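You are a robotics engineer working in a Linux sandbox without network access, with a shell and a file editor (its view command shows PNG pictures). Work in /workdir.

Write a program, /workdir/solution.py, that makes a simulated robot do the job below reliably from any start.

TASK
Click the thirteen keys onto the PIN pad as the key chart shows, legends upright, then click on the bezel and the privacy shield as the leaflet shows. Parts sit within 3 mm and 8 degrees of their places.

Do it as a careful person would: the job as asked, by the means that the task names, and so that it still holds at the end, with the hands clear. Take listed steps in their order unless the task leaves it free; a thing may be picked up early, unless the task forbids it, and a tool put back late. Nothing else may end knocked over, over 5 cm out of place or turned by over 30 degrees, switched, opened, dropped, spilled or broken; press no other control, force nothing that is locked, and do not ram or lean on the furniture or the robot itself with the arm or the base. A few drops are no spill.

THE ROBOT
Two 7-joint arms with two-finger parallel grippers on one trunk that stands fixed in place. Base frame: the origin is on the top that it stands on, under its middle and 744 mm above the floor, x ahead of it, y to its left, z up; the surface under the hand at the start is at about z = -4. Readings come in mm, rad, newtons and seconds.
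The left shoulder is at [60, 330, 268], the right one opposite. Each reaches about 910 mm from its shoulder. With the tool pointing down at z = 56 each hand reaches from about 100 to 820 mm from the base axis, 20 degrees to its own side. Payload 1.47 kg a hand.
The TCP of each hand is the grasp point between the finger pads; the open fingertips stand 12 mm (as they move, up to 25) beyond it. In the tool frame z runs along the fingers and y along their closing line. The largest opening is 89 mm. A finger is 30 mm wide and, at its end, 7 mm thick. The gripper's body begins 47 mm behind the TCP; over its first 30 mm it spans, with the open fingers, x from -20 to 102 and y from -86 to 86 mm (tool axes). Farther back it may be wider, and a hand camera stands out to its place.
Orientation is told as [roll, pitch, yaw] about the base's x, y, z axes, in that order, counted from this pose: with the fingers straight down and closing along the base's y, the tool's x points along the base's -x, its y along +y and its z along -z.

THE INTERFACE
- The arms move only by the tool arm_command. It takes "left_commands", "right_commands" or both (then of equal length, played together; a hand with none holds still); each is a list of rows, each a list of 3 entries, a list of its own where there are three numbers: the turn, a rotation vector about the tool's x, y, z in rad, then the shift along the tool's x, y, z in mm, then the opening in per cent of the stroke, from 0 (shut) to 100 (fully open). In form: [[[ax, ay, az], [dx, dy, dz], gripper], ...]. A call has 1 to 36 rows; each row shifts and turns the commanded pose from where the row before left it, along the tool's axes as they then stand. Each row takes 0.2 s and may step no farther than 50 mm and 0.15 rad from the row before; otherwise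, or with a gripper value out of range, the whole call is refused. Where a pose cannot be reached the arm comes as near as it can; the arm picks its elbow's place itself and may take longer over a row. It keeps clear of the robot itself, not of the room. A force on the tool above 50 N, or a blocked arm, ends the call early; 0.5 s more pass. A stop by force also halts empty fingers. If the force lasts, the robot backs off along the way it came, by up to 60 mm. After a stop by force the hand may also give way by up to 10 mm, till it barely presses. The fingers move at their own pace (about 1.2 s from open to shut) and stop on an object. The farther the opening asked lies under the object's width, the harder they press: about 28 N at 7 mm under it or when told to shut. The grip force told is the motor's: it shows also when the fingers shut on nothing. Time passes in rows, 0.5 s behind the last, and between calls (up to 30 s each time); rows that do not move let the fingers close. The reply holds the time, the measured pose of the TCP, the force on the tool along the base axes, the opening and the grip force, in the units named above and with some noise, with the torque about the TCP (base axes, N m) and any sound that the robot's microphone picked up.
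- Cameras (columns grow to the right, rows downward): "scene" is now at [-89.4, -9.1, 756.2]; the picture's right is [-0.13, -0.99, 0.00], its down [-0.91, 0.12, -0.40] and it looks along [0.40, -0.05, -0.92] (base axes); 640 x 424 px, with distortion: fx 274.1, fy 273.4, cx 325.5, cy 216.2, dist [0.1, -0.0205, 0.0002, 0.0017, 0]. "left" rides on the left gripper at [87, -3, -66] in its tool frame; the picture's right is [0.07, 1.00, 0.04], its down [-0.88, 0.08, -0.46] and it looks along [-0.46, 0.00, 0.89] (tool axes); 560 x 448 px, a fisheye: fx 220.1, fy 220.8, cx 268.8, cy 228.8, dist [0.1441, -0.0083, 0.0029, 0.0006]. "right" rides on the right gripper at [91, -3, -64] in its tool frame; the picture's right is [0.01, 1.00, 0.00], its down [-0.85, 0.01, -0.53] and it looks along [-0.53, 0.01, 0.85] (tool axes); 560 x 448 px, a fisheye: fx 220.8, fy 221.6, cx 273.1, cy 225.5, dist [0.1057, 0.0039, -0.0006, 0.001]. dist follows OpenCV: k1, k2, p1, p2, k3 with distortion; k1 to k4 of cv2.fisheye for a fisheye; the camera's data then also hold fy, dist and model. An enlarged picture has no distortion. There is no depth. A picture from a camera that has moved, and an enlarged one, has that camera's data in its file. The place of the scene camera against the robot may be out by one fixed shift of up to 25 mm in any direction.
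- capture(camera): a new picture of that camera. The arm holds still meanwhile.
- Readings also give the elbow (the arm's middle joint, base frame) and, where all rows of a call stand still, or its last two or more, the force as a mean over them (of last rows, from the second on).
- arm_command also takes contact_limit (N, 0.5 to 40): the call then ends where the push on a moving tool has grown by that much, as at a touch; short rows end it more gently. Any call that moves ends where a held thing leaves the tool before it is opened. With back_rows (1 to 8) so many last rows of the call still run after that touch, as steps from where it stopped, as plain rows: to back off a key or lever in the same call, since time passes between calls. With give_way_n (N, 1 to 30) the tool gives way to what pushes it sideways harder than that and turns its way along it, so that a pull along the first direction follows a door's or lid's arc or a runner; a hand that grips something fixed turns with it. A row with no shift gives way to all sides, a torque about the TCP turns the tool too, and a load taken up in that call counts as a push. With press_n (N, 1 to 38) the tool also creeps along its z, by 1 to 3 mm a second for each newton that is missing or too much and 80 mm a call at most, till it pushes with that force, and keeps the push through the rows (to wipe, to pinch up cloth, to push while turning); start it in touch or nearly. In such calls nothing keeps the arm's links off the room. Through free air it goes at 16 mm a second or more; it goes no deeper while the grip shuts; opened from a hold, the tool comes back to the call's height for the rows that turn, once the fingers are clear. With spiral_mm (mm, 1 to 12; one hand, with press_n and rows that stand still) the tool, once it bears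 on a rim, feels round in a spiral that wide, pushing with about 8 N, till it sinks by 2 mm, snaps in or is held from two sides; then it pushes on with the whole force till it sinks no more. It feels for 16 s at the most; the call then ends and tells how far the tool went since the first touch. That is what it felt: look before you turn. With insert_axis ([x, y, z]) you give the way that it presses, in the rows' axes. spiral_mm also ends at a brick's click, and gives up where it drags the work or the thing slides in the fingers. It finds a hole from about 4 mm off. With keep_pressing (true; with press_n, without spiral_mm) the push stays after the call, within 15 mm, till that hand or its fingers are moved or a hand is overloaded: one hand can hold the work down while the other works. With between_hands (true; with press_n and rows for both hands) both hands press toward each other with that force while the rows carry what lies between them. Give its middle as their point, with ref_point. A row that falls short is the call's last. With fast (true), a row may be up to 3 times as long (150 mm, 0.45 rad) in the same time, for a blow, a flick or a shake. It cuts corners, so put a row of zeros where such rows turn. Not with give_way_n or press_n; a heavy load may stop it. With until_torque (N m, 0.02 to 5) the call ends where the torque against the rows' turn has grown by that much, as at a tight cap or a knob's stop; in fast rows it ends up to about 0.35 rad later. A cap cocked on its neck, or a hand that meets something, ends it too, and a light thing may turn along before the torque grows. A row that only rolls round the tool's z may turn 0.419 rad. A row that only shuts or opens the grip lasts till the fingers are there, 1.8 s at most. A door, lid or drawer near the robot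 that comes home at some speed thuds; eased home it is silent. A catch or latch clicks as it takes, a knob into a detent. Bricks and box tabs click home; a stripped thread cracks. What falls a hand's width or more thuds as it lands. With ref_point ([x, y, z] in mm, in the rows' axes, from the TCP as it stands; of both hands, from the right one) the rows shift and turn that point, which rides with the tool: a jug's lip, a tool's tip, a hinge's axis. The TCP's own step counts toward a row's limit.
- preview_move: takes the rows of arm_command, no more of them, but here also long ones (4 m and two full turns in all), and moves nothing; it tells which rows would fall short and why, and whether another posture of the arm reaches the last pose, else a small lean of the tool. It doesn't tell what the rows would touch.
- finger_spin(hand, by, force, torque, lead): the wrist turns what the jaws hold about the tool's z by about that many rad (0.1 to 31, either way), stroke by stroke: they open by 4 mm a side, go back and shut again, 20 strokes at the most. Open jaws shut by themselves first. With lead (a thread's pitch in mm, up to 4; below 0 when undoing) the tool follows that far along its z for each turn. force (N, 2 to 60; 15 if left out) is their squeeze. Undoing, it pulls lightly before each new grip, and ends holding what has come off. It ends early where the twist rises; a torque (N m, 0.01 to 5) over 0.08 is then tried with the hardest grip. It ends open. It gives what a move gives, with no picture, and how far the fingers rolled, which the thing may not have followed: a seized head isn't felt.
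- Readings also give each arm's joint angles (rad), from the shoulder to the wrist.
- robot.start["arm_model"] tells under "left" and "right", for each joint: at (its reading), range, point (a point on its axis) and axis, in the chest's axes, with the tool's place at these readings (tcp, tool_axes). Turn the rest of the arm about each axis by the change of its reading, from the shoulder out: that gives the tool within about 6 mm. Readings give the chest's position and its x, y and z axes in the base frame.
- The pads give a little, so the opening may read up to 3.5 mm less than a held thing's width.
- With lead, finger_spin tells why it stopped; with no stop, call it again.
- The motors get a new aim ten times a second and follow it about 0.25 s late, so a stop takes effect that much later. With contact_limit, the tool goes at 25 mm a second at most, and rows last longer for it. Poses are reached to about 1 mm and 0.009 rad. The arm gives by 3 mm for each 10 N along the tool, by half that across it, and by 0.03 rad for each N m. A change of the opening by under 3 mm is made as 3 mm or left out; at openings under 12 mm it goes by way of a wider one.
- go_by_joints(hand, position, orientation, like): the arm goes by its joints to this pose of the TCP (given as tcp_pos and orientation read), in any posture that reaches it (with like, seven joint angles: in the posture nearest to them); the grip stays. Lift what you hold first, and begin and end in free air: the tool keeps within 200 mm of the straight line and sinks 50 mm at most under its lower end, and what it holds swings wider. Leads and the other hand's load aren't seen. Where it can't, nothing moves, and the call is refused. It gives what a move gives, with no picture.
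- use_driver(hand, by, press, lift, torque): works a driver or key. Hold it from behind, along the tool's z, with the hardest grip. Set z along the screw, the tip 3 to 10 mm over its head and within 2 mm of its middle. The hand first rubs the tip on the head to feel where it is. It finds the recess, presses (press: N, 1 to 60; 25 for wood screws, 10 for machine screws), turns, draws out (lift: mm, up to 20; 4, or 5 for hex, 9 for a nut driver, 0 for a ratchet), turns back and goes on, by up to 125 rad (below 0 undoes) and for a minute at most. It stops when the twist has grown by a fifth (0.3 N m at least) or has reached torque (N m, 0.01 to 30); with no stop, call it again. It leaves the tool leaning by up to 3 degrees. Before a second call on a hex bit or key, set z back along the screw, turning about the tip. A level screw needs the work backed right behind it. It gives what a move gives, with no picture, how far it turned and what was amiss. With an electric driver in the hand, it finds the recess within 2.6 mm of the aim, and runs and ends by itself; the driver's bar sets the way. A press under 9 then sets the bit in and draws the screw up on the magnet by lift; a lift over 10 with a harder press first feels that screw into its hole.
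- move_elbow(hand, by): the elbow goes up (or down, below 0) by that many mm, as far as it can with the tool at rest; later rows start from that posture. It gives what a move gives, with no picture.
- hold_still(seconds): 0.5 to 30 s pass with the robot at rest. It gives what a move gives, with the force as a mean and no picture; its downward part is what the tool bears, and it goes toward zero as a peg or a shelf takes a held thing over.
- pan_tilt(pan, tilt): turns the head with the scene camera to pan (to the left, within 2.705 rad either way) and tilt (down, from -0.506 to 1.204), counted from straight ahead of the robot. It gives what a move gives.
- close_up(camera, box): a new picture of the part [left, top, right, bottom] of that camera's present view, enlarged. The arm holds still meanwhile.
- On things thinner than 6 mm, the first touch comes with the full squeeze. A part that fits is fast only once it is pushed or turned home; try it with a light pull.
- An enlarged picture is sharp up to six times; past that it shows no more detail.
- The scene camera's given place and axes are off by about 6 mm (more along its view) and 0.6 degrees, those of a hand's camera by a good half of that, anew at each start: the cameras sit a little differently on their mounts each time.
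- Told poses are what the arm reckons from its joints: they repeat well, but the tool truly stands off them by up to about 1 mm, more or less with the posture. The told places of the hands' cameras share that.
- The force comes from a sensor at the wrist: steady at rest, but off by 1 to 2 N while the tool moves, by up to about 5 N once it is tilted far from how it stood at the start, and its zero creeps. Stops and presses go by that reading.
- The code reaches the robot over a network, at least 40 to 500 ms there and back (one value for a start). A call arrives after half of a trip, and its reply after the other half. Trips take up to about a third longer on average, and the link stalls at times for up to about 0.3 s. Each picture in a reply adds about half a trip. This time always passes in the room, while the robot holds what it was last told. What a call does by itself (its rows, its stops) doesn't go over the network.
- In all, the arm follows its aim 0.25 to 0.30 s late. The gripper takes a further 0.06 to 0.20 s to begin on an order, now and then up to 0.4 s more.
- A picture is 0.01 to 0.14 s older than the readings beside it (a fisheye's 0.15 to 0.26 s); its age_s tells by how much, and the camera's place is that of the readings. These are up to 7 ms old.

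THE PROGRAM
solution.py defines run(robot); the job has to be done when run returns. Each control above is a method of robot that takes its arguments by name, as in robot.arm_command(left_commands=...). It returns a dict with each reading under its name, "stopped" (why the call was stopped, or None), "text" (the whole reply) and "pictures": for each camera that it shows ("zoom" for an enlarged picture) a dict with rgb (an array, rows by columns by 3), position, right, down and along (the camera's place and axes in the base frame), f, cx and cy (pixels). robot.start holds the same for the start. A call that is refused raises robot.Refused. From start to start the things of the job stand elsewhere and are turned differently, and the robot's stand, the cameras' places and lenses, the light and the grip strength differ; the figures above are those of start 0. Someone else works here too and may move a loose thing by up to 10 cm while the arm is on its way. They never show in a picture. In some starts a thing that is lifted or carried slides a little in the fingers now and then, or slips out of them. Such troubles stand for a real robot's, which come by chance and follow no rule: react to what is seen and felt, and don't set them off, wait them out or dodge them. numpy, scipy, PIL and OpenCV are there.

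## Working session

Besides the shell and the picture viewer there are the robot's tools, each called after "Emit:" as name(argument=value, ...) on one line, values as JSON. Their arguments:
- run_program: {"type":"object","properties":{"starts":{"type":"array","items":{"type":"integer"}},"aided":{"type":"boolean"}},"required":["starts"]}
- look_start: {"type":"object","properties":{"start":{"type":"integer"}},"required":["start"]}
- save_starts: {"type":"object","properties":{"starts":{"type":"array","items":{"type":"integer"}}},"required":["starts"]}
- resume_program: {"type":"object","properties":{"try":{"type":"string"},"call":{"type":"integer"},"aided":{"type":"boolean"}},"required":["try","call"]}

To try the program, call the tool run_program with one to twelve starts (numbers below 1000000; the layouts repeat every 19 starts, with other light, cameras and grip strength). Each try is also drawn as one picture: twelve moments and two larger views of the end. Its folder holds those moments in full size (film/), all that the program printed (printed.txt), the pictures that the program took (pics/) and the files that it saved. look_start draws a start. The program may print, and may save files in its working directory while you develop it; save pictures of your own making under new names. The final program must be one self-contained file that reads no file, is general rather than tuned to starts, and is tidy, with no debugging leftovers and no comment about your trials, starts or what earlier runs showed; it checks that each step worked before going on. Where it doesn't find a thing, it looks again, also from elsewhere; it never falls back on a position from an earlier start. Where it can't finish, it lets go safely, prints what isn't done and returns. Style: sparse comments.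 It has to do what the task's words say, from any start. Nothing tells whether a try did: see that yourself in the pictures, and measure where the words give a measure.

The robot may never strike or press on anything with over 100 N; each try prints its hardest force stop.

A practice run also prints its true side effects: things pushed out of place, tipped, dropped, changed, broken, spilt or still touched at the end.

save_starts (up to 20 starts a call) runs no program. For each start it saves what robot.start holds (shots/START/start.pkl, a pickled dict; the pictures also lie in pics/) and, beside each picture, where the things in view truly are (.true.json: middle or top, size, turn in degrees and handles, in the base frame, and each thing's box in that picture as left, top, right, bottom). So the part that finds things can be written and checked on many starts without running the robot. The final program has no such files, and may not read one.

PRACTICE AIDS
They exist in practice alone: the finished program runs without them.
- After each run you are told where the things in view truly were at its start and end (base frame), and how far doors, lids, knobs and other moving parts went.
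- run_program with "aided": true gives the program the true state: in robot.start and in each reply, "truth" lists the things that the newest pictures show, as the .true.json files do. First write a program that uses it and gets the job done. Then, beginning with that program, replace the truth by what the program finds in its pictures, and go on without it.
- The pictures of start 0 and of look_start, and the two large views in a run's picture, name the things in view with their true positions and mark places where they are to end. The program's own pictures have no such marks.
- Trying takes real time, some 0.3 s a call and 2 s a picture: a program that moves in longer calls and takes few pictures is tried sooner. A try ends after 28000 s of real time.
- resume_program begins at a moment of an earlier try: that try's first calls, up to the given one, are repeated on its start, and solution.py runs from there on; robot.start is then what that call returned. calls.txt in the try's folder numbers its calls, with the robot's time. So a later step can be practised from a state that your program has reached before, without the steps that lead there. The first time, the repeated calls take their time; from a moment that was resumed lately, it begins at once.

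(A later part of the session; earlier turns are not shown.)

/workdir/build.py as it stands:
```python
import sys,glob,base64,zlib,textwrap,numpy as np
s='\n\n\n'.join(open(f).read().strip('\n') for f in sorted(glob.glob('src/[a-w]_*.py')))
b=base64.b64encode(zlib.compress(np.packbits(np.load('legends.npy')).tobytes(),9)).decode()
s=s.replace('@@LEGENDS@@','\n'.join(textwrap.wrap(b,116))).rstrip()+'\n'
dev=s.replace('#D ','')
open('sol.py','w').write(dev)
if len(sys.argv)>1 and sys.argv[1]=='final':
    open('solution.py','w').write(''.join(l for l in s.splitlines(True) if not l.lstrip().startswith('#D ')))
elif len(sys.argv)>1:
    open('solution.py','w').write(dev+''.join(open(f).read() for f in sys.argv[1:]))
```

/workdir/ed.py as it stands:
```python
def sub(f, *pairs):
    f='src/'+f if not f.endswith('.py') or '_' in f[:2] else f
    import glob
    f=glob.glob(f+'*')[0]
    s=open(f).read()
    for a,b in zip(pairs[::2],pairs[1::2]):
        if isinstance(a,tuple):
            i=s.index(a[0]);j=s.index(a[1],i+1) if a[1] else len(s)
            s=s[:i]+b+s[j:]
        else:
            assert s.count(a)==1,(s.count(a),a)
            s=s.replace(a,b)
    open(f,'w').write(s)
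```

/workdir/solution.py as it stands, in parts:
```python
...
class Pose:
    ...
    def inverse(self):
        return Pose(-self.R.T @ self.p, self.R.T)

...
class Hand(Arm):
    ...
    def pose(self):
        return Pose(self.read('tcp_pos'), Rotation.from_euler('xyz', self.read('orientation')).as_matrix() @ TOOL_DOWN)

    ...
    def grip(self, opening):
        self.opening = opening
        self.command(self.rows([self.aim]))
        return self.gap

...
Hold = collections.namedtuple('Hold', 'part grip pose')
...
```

```bash
cd /workdir && sed -n 985,1400p solution.py
```

```text
# One way for a part to lie. Its grips take it to the pad, or right it if it has fallen; spare grips only move it.
Stance = collections.namedtuple('Stance', 'shape grips spare_grips')
# A part in a hand, with its pose in the tool's frame.
Hold = collections.namedtuple('Hold', 'part grip pose')
# park is where the other arm waits. Without rests the part goes to the pad, else to the first of them in reach.
Plan = collections.namedtuple('Plan', 'part hand grip park rests')

QUARTER = np.pi / 2
PITCHES = (.2, .35, .5, .65)
SEARCH_PATTERN = ((0, 0, 0), (1.1, 0, 0), (-1.1, 0, 0), (0, 1, 0), (0, -1, 0), (0, 0, .02), (0, 0, -.02), (2.3, 0, 0), (-2.3, 0, 0))
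RIGHTING = 1.25
PATIENCE = 8


KEY_SIDES = ((0, 12), (QUARTER, 17))
STANDING_KEY = Stance(KEY, [grip for yaw, width in KEY_SIDES for grip in grips_at((0, 0, 6.2), yaw, width, (0, 6, -6))],
                      [grip for yaw, width in KEY_SIDES for skew in (0, .3, -.3)
                       for z, *ways in ((3, (0, 6, -6), PITCHES, 9), (3, (12, -12), (.35, .6), 3), (1.3, (), [.18], 26))
                       for grip in grips_at(z * UP, yaw + skew, width, *ways, spare=z + .7, cost=25 * abs(skew))])
STANDING_BEZEL = Stance(BEZEL, grips_at((0, 4, 8), QUARTER, 76, (0, 6, -6)),
                        [grip for bite, yaw, width, cost in (((0, 4, 7.5), QUARTER, 76, 0), ((0, 46.5, 7.5), 0, 3, 8),
                                                             ((36.5, 4, 7.5), QUARTER, 3, 8), ((-36.5, 4, 7.5), QUARTER, 3, 8))
                         for grip in grips_at(bite, yaw, width, (0, 16, -16), PITCHES, cost=cost)])
STANDING_SHIELD = Stance(SHIELD, grips_at((0, 10, 22), QUARTER, 82.6, (0, 6, -6)),
                         [grip for bite, yaw, width, cost in (((0, 10, 18), QUARTER, 82.6, 0), ((0, 43, 4), 0, 3, 8),
                                                              ((39.8, 6, 18), QUARTER, 3, 8), ((-39.8, 6, 18), QUARTER, 3, 8))
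                          for grip in grips_at(bite, yaw, width, (0, 16, -16), PITCHES, cost=cost)])


def fallen_key(pose):
    """Stance and level pose of a key that lies anyhow. It is righted by being picked up with the hand leaning
    one way and set down with the hand leaning the other way."""
    corners = pose(KEY.corners)
    level = Pose(pose(KEY.middle)).at_height(corners[:, 2].min())
    highest = pose(KEY.middle)[2] - level.p[2] + 3
    grips, spare_grips = [], []
    for axis in pose.R.T[abs(pose.R[2]) < .72]:
        yaw, width = np.arctan2(-axis[0], axis[1]), np.ptp(corners @ axis) - 1
        for grip in (Grip(8 * UP, side, width, -.6, 3, play=4, spare=4) for side in (yaw, yaw + np.pi)):
            if Pose(R=turn(RIGHTING * grip.pose.R[:, 1]) @ pose.R).tilt < pose.tilt - 1:
                grips.append(grip)
        for z in np.linspace(3, highest - 1.5, 3):
            spare_grips += grips_at(z * UP, yaw, width, (0, 7, -7, 13, -13), (.35, .6), 4,
                                    play=4, spare=highest - z, cost=z + 25 * abs(axis[2]))
    return Stance(fallen_key_shape(level.inverse() @ pose), grips, spare_grips), level


class Part:
    """seat is its place in the pad's frame. It is clear of the pad at the height clear above that, about to
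    engage at entry and engaged under engaged; it is pressed at the point crown with the fingers press_gap apart."""

    def __init__(self, name, standing, seat, clear, entry, engaged, crown, press_gap):
        self.name, self.standing, self.seat = name, standing, Pose(seat)
        self.clear, self.entry, self.engaged = clear, entry, engaged
        self.crown, self.press_gap = np.array(crown, float), press_gap
        self.is_key = name in CHART
        self.stance, self.pose, self.lost_at = standing, None, None
        self.fitted, self.presses, self.leeway = False, 0, 0
        self.failures = collections.Counter()

    def __str__(self):
        return f'key {self.name}' if self.is_key else self.name

    @property
    def shape(self):
        return self.stance.shape

    @property
    def stands(self):
        return self.stance is self.standing

    def lose(self, place):
        self.stance, self.pose, self.lost_at, self.fitted = self.standing, None, place, False

    def find_astray(self, views, places):
        """Notes how it lies if views from several sides show it with its middle at one of the places."""
        if self.is_key:
            score, pose = locate_anyhow(views, fallen_key_shape(), places, attitudes(np.pi, np.pi, np.pi / 12))
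            if score > .66:
                self.stance, self.pose = fallen_key(pose)
        else:
            score, pose = locate_anyhow(views, self.shape, places, attitudes(.7, 2 * np.pi, np.pi / 20))
            if score > .58:
                self.stance, self.pose = self.standing._replace(grips=[]), pose

    def measure(self, view, guess, reach):
        """Its pose if the view shows it standing near the guess, else None."""
        if self.is_key:
            score, name, pose = read_key(view, guess, reach, np.radians([-8, 0, 8]))
            return pose if name == self.name and score > .68 else None
        level = locate_shape(view, self.shape, guess.p, reach, guess.yaw + np.radians(range(-8, 9, 2)), .5)
        leaning = max((fit_shape(view, self.shape, pose, 4, 5, .1) for pose in (guess, level[1])), key=lambda fit: fit[0])
        share, pose = leaning if leaning[0] > level[0] + .08 else level
        return pose if share > .5 else None

    def follow(self, view, expected, reach):
        """Updates its pose from a closer view, in which it has to lie much as expected."""
        self.pose = self.measure(view, expected, reach)
        if not self.pose:
            self.lose(expected.p)
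        if not self.pose or self.pose.distance(expected) > reach or self.pose.angle(expected) > .2:
            raise Setback(f'the {self} does not lie as expected')


def all_parts():
    keys = [Part(name, STANDING_KEY, (*SLOTS[name], 1.3), clear=15, entry=7.5, engaged=5.8,
                 crown=(0, 0, KEY_HEIGHT), press_gap=0) for name in CHART]
    bezel = Part('bezel', STANDING_BEZEL, (0, 0, 0), clear=22, entry=16, engaged=7, crown=(0, 2, 16), press_gap=63.5)
    shield = Part('shield', STANDING_SHIELD, (0, 6.67, 6), clear=22, entry=15, engaged=7, crown=(0, 0, 36), press_gap=71)
    return keys, [bezel, shield]


def in_place(pose, seat):
    return bool(pose) and pose.distance(seat) < 3 and pose.angle(seat) < np.radians(8)


def backed(pose, by):
    return pose @ Pose((0, 0, -by))


def hover(pose, table):
    """Back along the fingers from a gripping pose, then up to where they and their load pass over everything loose."""
    pose = backed(pose, np.clip(table + 115 - pose.p[2], 45, 90))
    return pose.at_height(max(pose.p[2], table + 105))


# ---------------------------------------------------------------- the bench

class Bench:
    """What is known of the bench and the parts on it, and the ways of finding out."""

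    def __init__(self, robot):
        self.robot, self.state = robot, dict(robot.start)
        self.hands = right, left = Hand(self, 'right'), Hand(self, 'left')
        right.other, left.other = left, right
        self.keys, self.covers = all_parts()
        self.parts = self.keys + self.covers
        self.room = self.pad = self.reference = None
        self.sounds = []

    def call(self, control, **arguments):
        try:
            reply = getattr(self.robot, control)(**arguments)
        except self.robot.Refused as refusal:
            raise Setback(f'the robot refused a move ({refusal})') from None
        self.state.update(reply)
        self.sounds += re.findall('snap|click|pop', str(reply.get('heard')))
        return reply

    def loose_parts(self):
        return [part for part in self.parts if part.pose and not part.fitted]

    def placed(self, ignore=None):
        return [(PAD, self.pad)] + [(part.shape, part.pose) for part in self.parts if part.pose and part is not ignore]

    def distance_to_parts(self, spheres, ignore=None):
        distances = [np.inf]
        for shape, pose in self.placed(ignore):
            near = spheres[np.linalg.norm(spheres[:, :3] - pose.p, axis=1) - spheres[:, 3] < shape.radius + 40]
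            if len(near):
                distances.append((shape.distance(pose.inverse()(near[:, :3])) - near[:, 3]).min())
        return min(distances)

    # ------------------------------------------------------------ the pad and the room

    def survey(self):
        pictures = {hand: [hand.lens] for hand in self.hands}

        def sights():
            return [(View(picture, hand.mount), hand.mat) for hand in self.hands for picture in pictures[hand]]

        for back in (0, 70, 70):
            for hand in self.hands:
                hand.straighten()
                pictures[hand] += self.look_round(hand, hand.pose.p - (back, 0, 0))
                hand.mat = mat_tint([View(picture, hand.mount) for picture in pictures[hand]])
            self.room = Room(sights(), 0.)
            self.pad = self.find_pad([view for view, _ in sights()])
            if self.pad:
                break
        else:
            raise DeadEnd('the PIN pad is not to be seen')
        for hand in self.hands:
            self.map_room(sights())
            self.calibrate(hand)
        self.map_room(sights())
        self.reference = self.view_fixture()
        self.take_stock(self.room.spots(sights()), self.parts)

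    @staticmethod
    def look_round(hand, point):
        pictures = []
        for twist in (1.7, -1.7, 0):
            hand.shift(hand.facing_out(point, twist))
            pictures.append(hand.capture())
        return pictures

    def find_pad(self, views):
        for site in self.room.pad_sites():
            fits = [search_shape(view, PAD, site + PAD_HEIGHT * UP, 55, np.radians(range(0, 360, 5)))[0] for view in views]
            score, pose = max(fits, key=lambda fit: fit[0])
            if score > .58:
                return pose
        return None

    def map_room(self, sights):
        self.room = Room(sights, self.pad.p[2] - PAD_HEIGHT)
        self.room.furnish(self.pad)
        for hand in self.hands:
            hand.choose_parks()

    def calibrate(self, hand):
        """Finds the camera's true mount and the pad's pose from pictures all round it, and its height by a touch."""
        hand.take_over()
        outward = hand.facing_out(self.pad.p).yaw
        quarters = sorted(self.pad.yaw + np.arange(4) * np.pi / 2, key=lambda yaw: wrap(yaw - outward))
        shots = []
        for yaw, back, height in [(outward, 30, 210), (outward - 1, 75, 110)] + [(yaw, 0, 85) for yaw in quarters]:
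            target = Pose(self.pad.p + height * UP, turn(UP * yaw) @ TOOL_DOWN) @ Pose((-back, 0, 0))
            if hand.room_at([target], hand.opening) > 10 and hand.try_go(target):
                view = hand.zoom(self.pad.p, 68)
                share, pose = locate_shape(view, PAD, self.pad.p, 25, height_doubt=8, tilt_doubt=.02)
                share, pose = max((share, pose), locate_shape(view, PAD, pose.p, 6, tilt_doubt=.02), key=lambda fit: fit[0])
                if share > .7:
                    shots.append((view, pose, None if back else yaw))
        if len(shots) < 3:
            raise Setback(f'the {hand.side} camera gets too few views of the pad')
        corners = np.array(box(-30, 30, -40, 40, 0, 0)[::2], float)
        seen = np.array([view.project(pose(corners)) for view, pose, _ in shots])

        def residuals(x):
            expected = [View(view.picture, x[:6]).project(Pose.flat(x[6:9], x[9])(corners)) for view, _, _ in shots]
            return np.r_[(expected - seen).ravel(), x[:3] / 5, x[3:6] / .015]

        x = least_squares(residuals, np.r_[np.zeros(6), shots[-1][1].p, shots[-1][1].yaw], x_scale='jac').x
        pad = Pose.flat(x[6:9], x[9])
        error = self.touch_pad(hand, pad) - pad.p[2]
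        hand.mount = x[:6] + np.r_[hand.camera.R.T @ (0, 0, -error), 0, 0, 0]
        self.pad = pad.shifted(error * UP)
        hand.table = self.pad.p[2] - PAD_HEIGHT
        hand.pad_by_yaw = {yaw: fit_shape(View(view.picture, hand.mount), PAD, self.pad, 1.5, .1, .003)[1]
                           for view, _, yaw in shots if yaw is not None}

    def touch_pad(self, hand, pad):
        """The height of the circuit board, felt in the blank place beside the zero."""
        poses = [pad @ Pose((24, -17, fingertip(0)), turn(UP * yaw) @ TOOL_DOWN) for yaw in (0, np.pi)]
        pose = max(poses, key=lambda pose: hand.room_at([backed(pose, 25)], 0) - abs(hand.twist(pose)))
        hand.opening = 0
        hand.go(backed(pose, 60))
        if hand.feel(backed(pose, 14)) and hand.feel(backed(pose, -14), 1.2, 3):
            raise Setback('the pad is not where it was seen')
        hand.shift(backed(hand.pose, 3))
        hand.feel(backed(hand.pose, -8), .4, 3)
        height = hand.pose.p[2] - fingertip(0)
        hand.shift(backed(pose, 60))
        return height

    # ------------------------------------------------------------ parts on the mat

    def explained(self, spot):
        return any(part.shape.distance(part.pose.inverse()([spot + 5 * UP]))[0] < (5 if part.is_key else 12)
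                   for part in self.loose_parts())

    def look_down(self, site, height):
        """Brings a camera over the site; gives its hand, or None."""
        options = []
        for hand in self.hands:
            for z, inward, twist in itertools.product((height, height + 110), (0, 40, 110, -90, -160), (0, 1.5, -1.5)):
                pose = hand.facing_out(site - inward * unit(site * LEVEL - hand.base), twist).at_height(z)
                off_centre = np.linalg.norm((pose((40, 0, 0)) - site)[:2])
                options.append((off_centre + z / 2 + 60 * hand.parked + hand.sign * site[1] / 8, hand, pose))
        for _, hand, pose in sorted(options, key=lambda option: option[0]):
            if hand.room_at([pose], FULL_OPENING, hand.other.parks[0][1]) > 15:
                hand.take_over()
                hand.opening = FULL_OPENING
                if hand.try_go(pose):
                    return hand
        return None

    def note_key(self, view, spot):
        score, name, pose = read_key(view, Pose(spot), 9)
        key = self.keys[list(CHART).index(name)]
        if score > .74 and not key.fitted and fit_shape(view, KEY, pose, .5, .15)[0] > .35:
            key.stance, key.pose = key.standing, pose
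            return True
        return False

    def examine(self, hand, view):
        """Notes the parts that stand in view; gives the spots that none of them explains."""
        strange = [spot for spot in self.room.spots([(view, hand.mat)])[:24] if not self.note_key(view, spot)]
        for part in self.covers:
            strange = [spot for spot in strange if not self.explained(spot)]
            if len(strange) > 1 and not part.fitted:
                score, pose = search_shape(view, part.shape, np.mean(strange, 0), 90, np.radians(range(0, 360, 5)))[0]
                if score > (.5 if part.pose else .38):
                    share, pose = locate_shape(hand.zoom(pose.p + 10 * UP, 95), part.shape, pose.p, 45, height_doubt=.5)
                    if share > .66:
                        part.stance, part.pose = part.standing, pose
        return [spot for spot in strange if not self.explained(spot) and not self.room.hides(spot + 5 * UP, view.eye)]

    def resting_places(self, part, site):
        """Where near the site the middle of a part may be that has fallen there."""
        reach, step, heights = (13, .5, np.arange(4, 56)) if part.is_key else (45, 1.5, np.arange(6, 72, 2))
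        places = np.vstack([plane_grid(Pose(site).at_height(self.room.table + z), reach, reach, step).reshape(-1, 3)
                            for z in heights])
        to_stems, *to_parts = [shape.distance(pose.inverse()(places)) for shape, pose in self.placed()]
        gap = np.min([places[:, 2] - self.room.table, self.room.distance(places)] + to_parts, 0)
        return places[(gap > 3.5) & (np.minimum(gap, to_stems) < 11)] if part.is_key else places

    def inspect(self, part, site):
        """Looks at the site from all round for the part, however it may lie."""
        hand = None if part.pose else self.look_down(site, 220)
        if not hand:
            return
        views, places = [], self.resting_places(part, site)
        for twist in (0, -2.2, -1.1, 1.1, 2.2):
            poses = [hand.facing_out(site + z * UP, twist) @ Pose((out, 0, 0)) for z, out in ((160, 45), (160, 0), (290, 40))]
            if any(hand.room_at([pose], FULL_OPENING) > 15 and hand.try_go(pose) for pose in poses) or not views:
                views.append(hand.zoom(site, 3 * part.shape.radius if part.is_key else 115))
        if len(views) > 1 and len(places):
            part.find_astray(views, places)

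    def take_stock(self, spots, wanted):
        """Looks closely at one spot after another until the wanted parts are found."""
        visited = []
        for spot in spots:
            if all(part.pose for part in wanted):
                return
            if self.explained(spot) or any(np.linalg.norm(spot - site) < 60 for site in visited):
                continue
            near = [other for other in spots[:20] if np.linalg.norm(other - spot) < 115 and not self.explained(other)]
            site = (np.min(near + [spot], 0) + np.max(near + [spot], 0)) / 2
            visited.append(site)
            hand = self.look_down(site, 220)
            strange = self.examine(hand, hand.zoom(site + 5 * UP, 95)) if hand else []
            if len(wanted) == 1 and strange:
                for place in strange[:2] if wanted[0].is_key else [np.mean(strange, 0)]:
                    self.inspect(wanted[0], place + 5 * UP)

    def search_spot(self, key, site):
        spot = Pose(site).at_height(self.room.table).p
        hand = self.look_down(spot, 220)
        if hand:
            self.note_key(hand.zoom(spot + 5 * UP, 60), spot)

    def search_mat(self, part, site):
        hand = self.look_down(site, 300)
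        spots = self.room.spots([(View(hand.capture(), hand.mount), hand.mat)]) if hand else []
        self.take_stock([spot for spot in spots if np.linalg.norm((spot - site)[:2]) < 260][:30], [part])

    # ------------------------------------------------------------ parts on the fixture

    def seat(self, hand, part, yaw):
        pose = hand.pad_for(yaw) @ part.seat
        return Pose.flat(pose.p, pose.yaw)

    def view_fixture(self):
        hand = self.look_down(self.pad(FIXTURE_MIDDLE), 220)
        if not hand:
            raise Setback('no camera gets over the pad')
        return hand, hand.aim, hand.zoom(self.pad(FIXTURE_MIDDLE), 120)

    def sits(self, hand, key):
        """Whether the hand's camera shows the key in its seat, with its legend upright."""
        seat = self.seat(hand, key, hand.pose.yaw)
        pose = key.measure(hand.zoom(seat(key.crown), 27), seat, 5)
        return in_place(pose, seat)

    def seen_in_seat(self, part):
        if part.is_key:
            return self.sits(self.view_fixture()[0], part)
        seat = self.pad @ part.seat
        self.inspect(part, seat.p)
        if not in_place(part.pose, seat):
            return False
        part.lose(seat.p)
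        return True

    def search_fixture(self, part):
        """Looks for what has fallen onto the fixture since the last part was fitted."""
        hand, pose, before = self.reference
        hand.take_over()
        hand.opening = FULL_OPENING
        hand.go(pose)
        view = hand.zoom(self.pad(FIXTURE_MIDDLE), 120)
        grid = plane_grid(self.pad @ Pose(FIXTURE_MIDDLE), 80, 103, .7)
        places = [place for place in changed_places(before, view, grid, part.shape.radius)
                  if not (part.is_key and any(key.fitted and key.pose.distance(Pose(place)) < 4 for key in self.keys))]
        for place in places[:3]:
            self.inspect(part, place)

    def search_cover(self, key, cover):
        """Looks for a key on or in a loose cover, which is much darker."""
        hand = self.look_down(cover.pose.p, 220)
        if hand:
            grid = plane_grid(cover.pose.shifted(10 * UP), 56, 62, 1)
            image, shown = hand.zoom(cover.pose.p, 95).flat(grid)
            brightness = blur(image.max(-1) * (shown & ~is_mat(image, hand.mat)), 4)
            for cell in peaks(brightness - blur(brightness, 10), 8, 21)[:2]:
                self.inspect(key, grid[cell])

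    def searches(self, part):
        """The ways of looking for a part, the most promising first."""
        fixture = [(self.search_fixture,)]
        if part.lost_at is None:
            yield from fixture
        else:
            if part.is_key and part.lost_at[2] < self.room.table + 4:
                yield self.search_spot, part.lost_at
            near = [(self.search_mat, part.lost_at)]
            yield from fixture + near if self.pad.distance(Pose(part.lost_at)) < 90 else near + fixture
        yield from ((self.search_cover, cover) for cover in self.covers if part.is_key and cover.pose)
        yield from ((self.search_mat, np.array([300, y, self.room.table])) for y in (0, -280, 280))
```

```bash
cd /workdir && sed -n 1400,1700p solution.py
```

```text
    def search(self, part):
        for look, *where in self.searches(part):
            look(part, *where)
            if part.pose:
                return
        self.take_stock(list(self.room.grid[::48, ::48][self.room.open[::48, ::48]]), [part])
        if not part.pose:
            raise DeadEnd(f'the {part} is nowhere to be seen')


# ---------------------------------------------------------------- the job

class Job(Bench):

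    # ------------------------------------------------------------ choosing grips

    def room_to_grip(self, hand, part, pose, grip, park=0):
        tool = pose @ grip.pose
        return hand.room_at([tool, hover(tool, self.room.table)], grip.opening, hand.other.parks[park][1], part)

    def onward_grips(self, part):
        """The hands and grips with which the part can be put on the pad, or be righted."""
        over = (self.pad @ part.seat).shifted(8 * UP)
        return [(hand, grip) for hand in self.hands for grip in part.stance.grips
                if not part.stands or self.room_to_grip(hand, part, over, grip) > 2]

    def ranked(self, part, pose, choices, park=0):
        """Those of the hands and grips that have room, the best first."""
        options = []
        for hand, grip in choices:
            usable = park < len(hand.other.parks) and part.failures[grip.kind] < 2 + part.leeway
            room = self.room_to_grip(hand, part, pose, grip, park) if usable else 0
            if room > 1:
                twist = abs(hand.twist(pose @ grip.pose))
                effort = hand.parked + hand.sign * pose.p[1] / 100 + twist / 3 + 8 * (twist > 2.4)
                options.append((grip.cost + 10 * part.failures[grip.kind] - min(room, 10) + effort, hand, grip))
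        return [(hand, grip) for _, hand, grip in sorted(options, key=lambda option: option[0])]

    def rests(self, hand, part, grip, origin, park=0, righting=False, onward=()):
        """Poses on bare mat that this grip can bring the part to, and one of the onward grips take it from."""
        places = self.room.grid[::16, ::16][self.room.depth(self.room.open)[::16, ::16] > part.shape.radius + 18]
        places = [place for place in places if np.linalg.norm(place - origin.p) > 50
                  and self.distance_to_parts(np.array([[*place, part.shape.radius]]), part) > 22]
        places.sort(key=lambda place: np.linalg.norm(place - origin.p) + 2 * np.linalg.norm(place - (280, 0, 0)))
        lean = Pose(7 * UP, turn(RIGHTING * grip.pose.R[:, 1])) if righting else Pose()
        twists = (1, -1) if righting else (0, .7, -.7, 1.4, -1.4, 2.1, -2.1)
        for place, twist in itertools.islice(itertools.product(places, twists), 240):
            rest = Pose.flat(place, hand.facing_out(place, twist).yaw - grip.pose.yaw) @ lean
            if self.room_to_grip(hand, part, rest, grip, park) > 8 and (
                    not onward or any(self.ranked(part, rest, [choice]) for choice in onward)):
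                yield rest

    def moves(self, part, choices, **aim):
        for park in (0, 1):
            fruitless = 0
            for hand, grip in self.ranked(part, part.pose, choices, park):
                rests = self.rests(hand, part, grip, part.pose, park, **aim)
                if first := next(rests, None):
                    yield Plan(part, hand, grip, park, itertools.chain([first], rests))
                elif (fruitless := fruitless + 1) > 10:
                    break

    def moves_aside(self, part):
        choices = list(itertools.product(self.hands, part.stance.grips + part.stance.spare_grips))
        return self.moves(part, choices, onward=self.onward_grips(part))

    def plans(self, part):
        """Ways to get on with the part: to the pad or upright, else to a better place, else its neighbour away."""
        onward = self.onward_grips(part)
        if part.stands:
            for park in (0, 1):
                yield from (Plan(part, *choice, park, None) for choice in self.ranked(part, part.pose, onward, park))
        elif part.pose.p[2] < self.room.table + 3:
            yield from self.moves(part, onward, righting=True)
        yield from self.moves_aside(part)
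        for cover in self.covers:
            if cover is not part and cover in self.loose_parts() and cover.pose.distance(part.pose) < 140:
                yield from self.moves_aside(cover)

    # ------------------------------------------------------------ picking up and setting down

    def approach(self, wanted):
        """Brings a hand over the part by the first plan that the robot can follow."""
        for plan in itertools.islice(self.plans(wanted), 60):
            part, hand, grip, park, _ = plan
            hand.take_over(park)
            hand.opening = grip.opening
            tool = part.pose @ grip.pose
            if hand.try_go(hover(tool, self.room.table), then=[tool]):
                return plan
        if wanted.leeway > 5:
            raise DeadEnd(f'the {wanted} is out of reach')
        # The room's model errs on the safe side, and the fingers go in by feel.
        wanted.leeway += 3
        return self.approach(wanted)

    def pick(self, hand, part, grip):
        hand.unwind(.2)
        if part.stands:
            expected = part.pose.at_height(hand.table)
            view = hand.zoom(expected.p + 8 * UP, part.shape.radius / 2 + 50)
            self.examine(hand, view)
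            part.follow(view, expected, 12)
        tool = part.pose @ grip.pose
        part.failures[grip.kind] += 1
        if hand.room_at([tool], grip.opening, ignore=part, slack=.6) < -1 or not hand.permits([backed(tool, 60), tool]):
            raise Setback(f'something is in the way of the {part}')
        hand.shift(backed(tool, 70))
        if hand.feel(backed(tool, 24)) and part.is_key and part.stands:
            part.follow(hand.zoom(part.pose.p + 8 * UP, 18), part.pose, 4)
            tool = part.pose @ grip.pose
        if not (hand.feel(backed(tool, 23)) and hand.feel(tool, 2.5 if part.stands else 1)):
            hand.back_off(backed(hand.pose, .7))
        if (tool.p - hand.pose.p) @ tool.R[:, 2] > grip.spare or not grip.fits(hand.grip(0)):
            part.lose(part.pose.p)
            hand.grip(grip.opening)
            raise Setback(f'the fingers missed the {part}')
        hand.hold = Hold(part, grip, Pose(hand.pose.inverse()(part.pose.p) * (1, 0, 1) + grip.pose.inverse().p * (0, 1, 0), grip.pose.R.T))
        part.pose, part.presses, part.leeway = None, 0, 0
        if not any(hand.feel(tool.shifted(z * UP), 2, 8) for z in (14, 14)):
            hand.release()
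            raise Setback(f'the {part} is stuck')
        hand.shift(hover(tool, self.room.table))
        part.failures[grip.kind] -= 1

    def set_down(self, hand, rests):
        """Lowers what the hand holds to the first of the rests that it can get to, or else straight down."""
        tools = (rest @ hand.hold.pose.inverse() for rest in itertools.islice(rests, 12))
        tool = next((tool for tool in tools if hand.try_go(hover(tool, self.room.table), then=[tool])), None)
        tool = tool or hand.pose.at_height(self.room.table + 15)
        if hand.feel(tool.shifted(14 * UP)):
            hand.feel(tool.shifted(-6 * UP), .8, 3)
        hand.release()
        hand.back_off(hover(tool, self.room.table))

    def free_hand(self, hand):
        """Lifts the hand clear and puts away what it still holds."""
        if hand.pose.p[2] < self.room.table + 100:
            hand.back_off(hover(hand.pose, self.room.table))
        if hand.hold:
            part, grip, held = hand.hold
            self.set_down(hand, self.rests(hand, part, grip, hand.pose @ held))

    # ------------------------------------------------------------ fitting

    @staticmethod
    def check_hold(hand):
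        """The held part's pose in the tool's frame as the camera now shows it."""
        part, _, held = hand.hold
        guess = hand.pose @ held
        pose = part.measure(hand.zoom(guess(part.crown / 2), part.shape.radius + 10), guess, 7)
        if not pose:
            raise Setback(f'the {part} sits askew in the fingers')
        now = hand.pose.inverse() @ pose
        return Pose(now.p, held.R) if part.is_key else now

    def insert(self, hand):
        """Lowers the held part into its seat, feeling round for it if need be, and lets go."""
        part, grip, held = hand.hold
        seat = self.seat(hand, part, (self.pad @ grip.pose).yaw)
        hand.go((seat @ held.inverse()).shifted((part.clear + 9) * UP))
        tool = seat @ self.check_hold(hand).inverse()
        for x, y, yaw in SEARCH_PATTERN:
            aim = tool @ Pose.flat((x, y, 0), yaw)
            hand.feel(aim.shifted(part.clear * UP))
            hand.feel(aim.shifted(part.entry * UP), 2)
            hand.feel(aim.shifted(-2 * UP), .6, 5)
            if hand.pose.p[2] - aim.p[2] < part.engaged:
                hand.release()
                return
            hand.shift(hand.pose.at_height(aim.p[2] + part.clear), 3)
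        part.failures[grip.kind] += .3
        raise Setback(f'the {part} does not go into its seat')

    def clicked(self):
        return self.sounds[-1:] in (['snap'], ['click'])

    @staticmethod
    def feel_top(hand, tool):
        """How far above this pose the fingertips first touch."""
        hand.feel(tool.shifted(-3 * UP), .7, 3)
        return hand.pose.p[2] - tool.p[2]

    def press(self, hand, part):
        """Pushes the part home from above until it clicks, and feels that it has gone down."""
        seat = self.seat(hand, part, hand.pose.yaw)
        tool = Pose(seat(part.crown) + fingertip(part.press_gap) * UP, turn(UP * hand.pose.yaw) @ TOOL_DOWN)
        if part.is_key:
            # The fingers are wider than a key: keep them off the neighbours that are already in.
            tool = tool @ Pose((tool.R[:, 0] @ seat.R @ (3, -5, 0), 0, 0))
        else:
            # Fingertips that lie aslant across the thin walls cannot slip off them.
            tool = tool @ Pose.flat((0, 0, 0), np.copysign(.3, hand.twist(tool)))
        part.presses += 1
        hand.shift(hand.aim.at_height(max(hand.aim.p[2], tool.p[2] + 14)), 6)
        hand.grip(part.press_gap)
        free = hand.feel(tool.shifted(8 * UP))
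        zero = hand.read('force')
        if not (free and -2 < self.feel_top(hand, tool) < 3.8):
            part.presses += 1
            raise Setback(f'the {part} is not in its seat')
        touch = hand.pose
        for force in (10, 17, 24, 31, 38):
            hand.bear_down(force, touch, zero)
            if self.clicked():
                break
        hand.bear_down(2, touch, zero)
        hand.back_off(hand.pose.at_height(tool.p[2] + 4))
        proud = self.feel_top(hand, tool)
        hand.back_off(hover(tool, self.room.table))
        if not (-1.6 < proud < (2.2 if self.clicked() else .9) and (self.clicked() or part.presses > 1)):
            raise Setback(f'the {part} does not click home')

    def finish(self, hand, part):
        self.press(hand, part)
        overview = self.view_fixture()
        if part.is_key and not self.sits(overview[0], part):
            raise Setback(f'the {part} does not sit right')
        part.fitted, part.pose = True, self.pad @ part.seat
        if all(key.pose and key.stands for key in self.keys):
            self.reference = overview

    def return_to_seat(self, part):
        """If a part that was let go over the pad may lie in its seat, brings a hand over it and gives that hand."""
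        seat = self.pad @ part.seat
        if part.presses < 3 and part.lost_at is not None and seat.distance(Pose(part.lost_at)) < 40:
            if not (part.is_key or part.presses) or self.seen_in_seat(part):
                for hand, grip in self.ranked(part, seat.shifted(8 * UP), self.onward_grips(part)):
                    hand.take_over()
                    if hand.try_go(hover(seat @ grip.pose, self.room.table)):
                        return hand
        return None

    def handle(self, wanted):
        """Takes the part one step on."""
        hand = None if wanted.pose else self.return_to_seat(wanted)
        if not hand:
            if not wanted.pose:
                self.search(wanted)
            part, hand, grip, _, rests = self.approach(wanted)
            self.pick(hand, part, grip)
            if rests:
                self.set_down(hand, rests)
                return
            self.insert(hand)
        self.finish(hand, wanted)

    def due(self):
        """The parts whose turn it is. After a pop the keys that are in have to be checked and pressed again."""
        if 'pop' in self.sounds and not all(key.fitted for key in self.keys):
            for key in self.keys:
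                if key.fitted:
                    key.lose(key.pose.p)
                    key.presses = 1
        self.sounds = []
        return [key for key in self.keys if not key.fitted] or [cover for cover in self.covers if not cover.fitted][:1]

    def assemble(self):
        """Fits the parts in their order; a key that gives lasting trouble waits until the others are in."""
        spent, troubles = collections.Counter(), {}
        while due := self.due():
            part = min(due, key=lambda part: spent[part] // PATIENCE)
            if spent[part] >= 3 * PATIENCE:
                raise DeadEnd(troubles.get(part, f'the {part} cannot be brought to the pad'))
            spent[part] += 1
            try:
                for hand in self.hands:
                    self.free_hand(hand)
                self.handle(part)
            except Setback as setback:
                troubles[part] = str(setback)
                if isinstance(setback, DeadEnd):
                    spent[part] += PATIENCE
                    self.withdraw()

    def withdraw(self):
        for hand in self.hands:
            if hand.parks:
                with contextlib.suppress(Setback):
                    self.free_hand(hand)
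                    hand.opening = FULL_OPENING
                    hand.park()


def run(robot):
    job = Job(robot)
    try:
        try:
            job.survey()
        except Setback:
            job.survey()
        job.assemble()
    except Setback as setback:
        print(f'Stopped: {setback}. Not fitted:', ', '.join(str(part) for part in job.parts if not part.fitted))
    job.withdraw()
```

```bash
cd /workdir && cat > /tmp/e.py <<'EOF'
from ed import sub
sub('f_', "SEARCH_PATTERN = ((0, 0, 0), (1.1, 0, 0), (-1.1, 0, 0), (0, 1, 0), (0, -1, 0), (0, 0, .02), (0, 0, -.02), (2.3, 0, 0), (-2.3, 0, 0))",
 "SEARCH_PATTERN = ((0, 0, 0), (1.1, 0, 0), (-1.1, 0, 0), (0, 1, 0), (0, -1, 0),\n                  (0, 0, .02), (0, 0, -.02), (2.3, 0, 0), (-2.3, 0, 0))")
sub('h_', "        hand.hold = Hold(part, grip, Pose(hand.pose.inverse()(part.pose.p) * (1, 0, 1) + grip.pose.inverse().p * (0, 1, 0), grip.pose.R.T))",
 "        centred = hand.pose.inverse()(part.pose.p) * (1, 0, 1) + grip.pose.inverse().p * (0, 1, 0)\n        hand.hold = Hold(part, grip, Pose(centred, grip.pose.R.T))")
EOF
PYTHONPATH=. python3 /tmp/e.py && python3 build.py final && awk 'length>124 {print FNR": "length}' solution.py; python3 -c "import solution" ; python3 -m pyflakes solution.py 2>&1 | head
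```

```text
311: 125
929: 126
1009: 127
1013: 126
1304: 126
python3.13: No module named pyflakes
```

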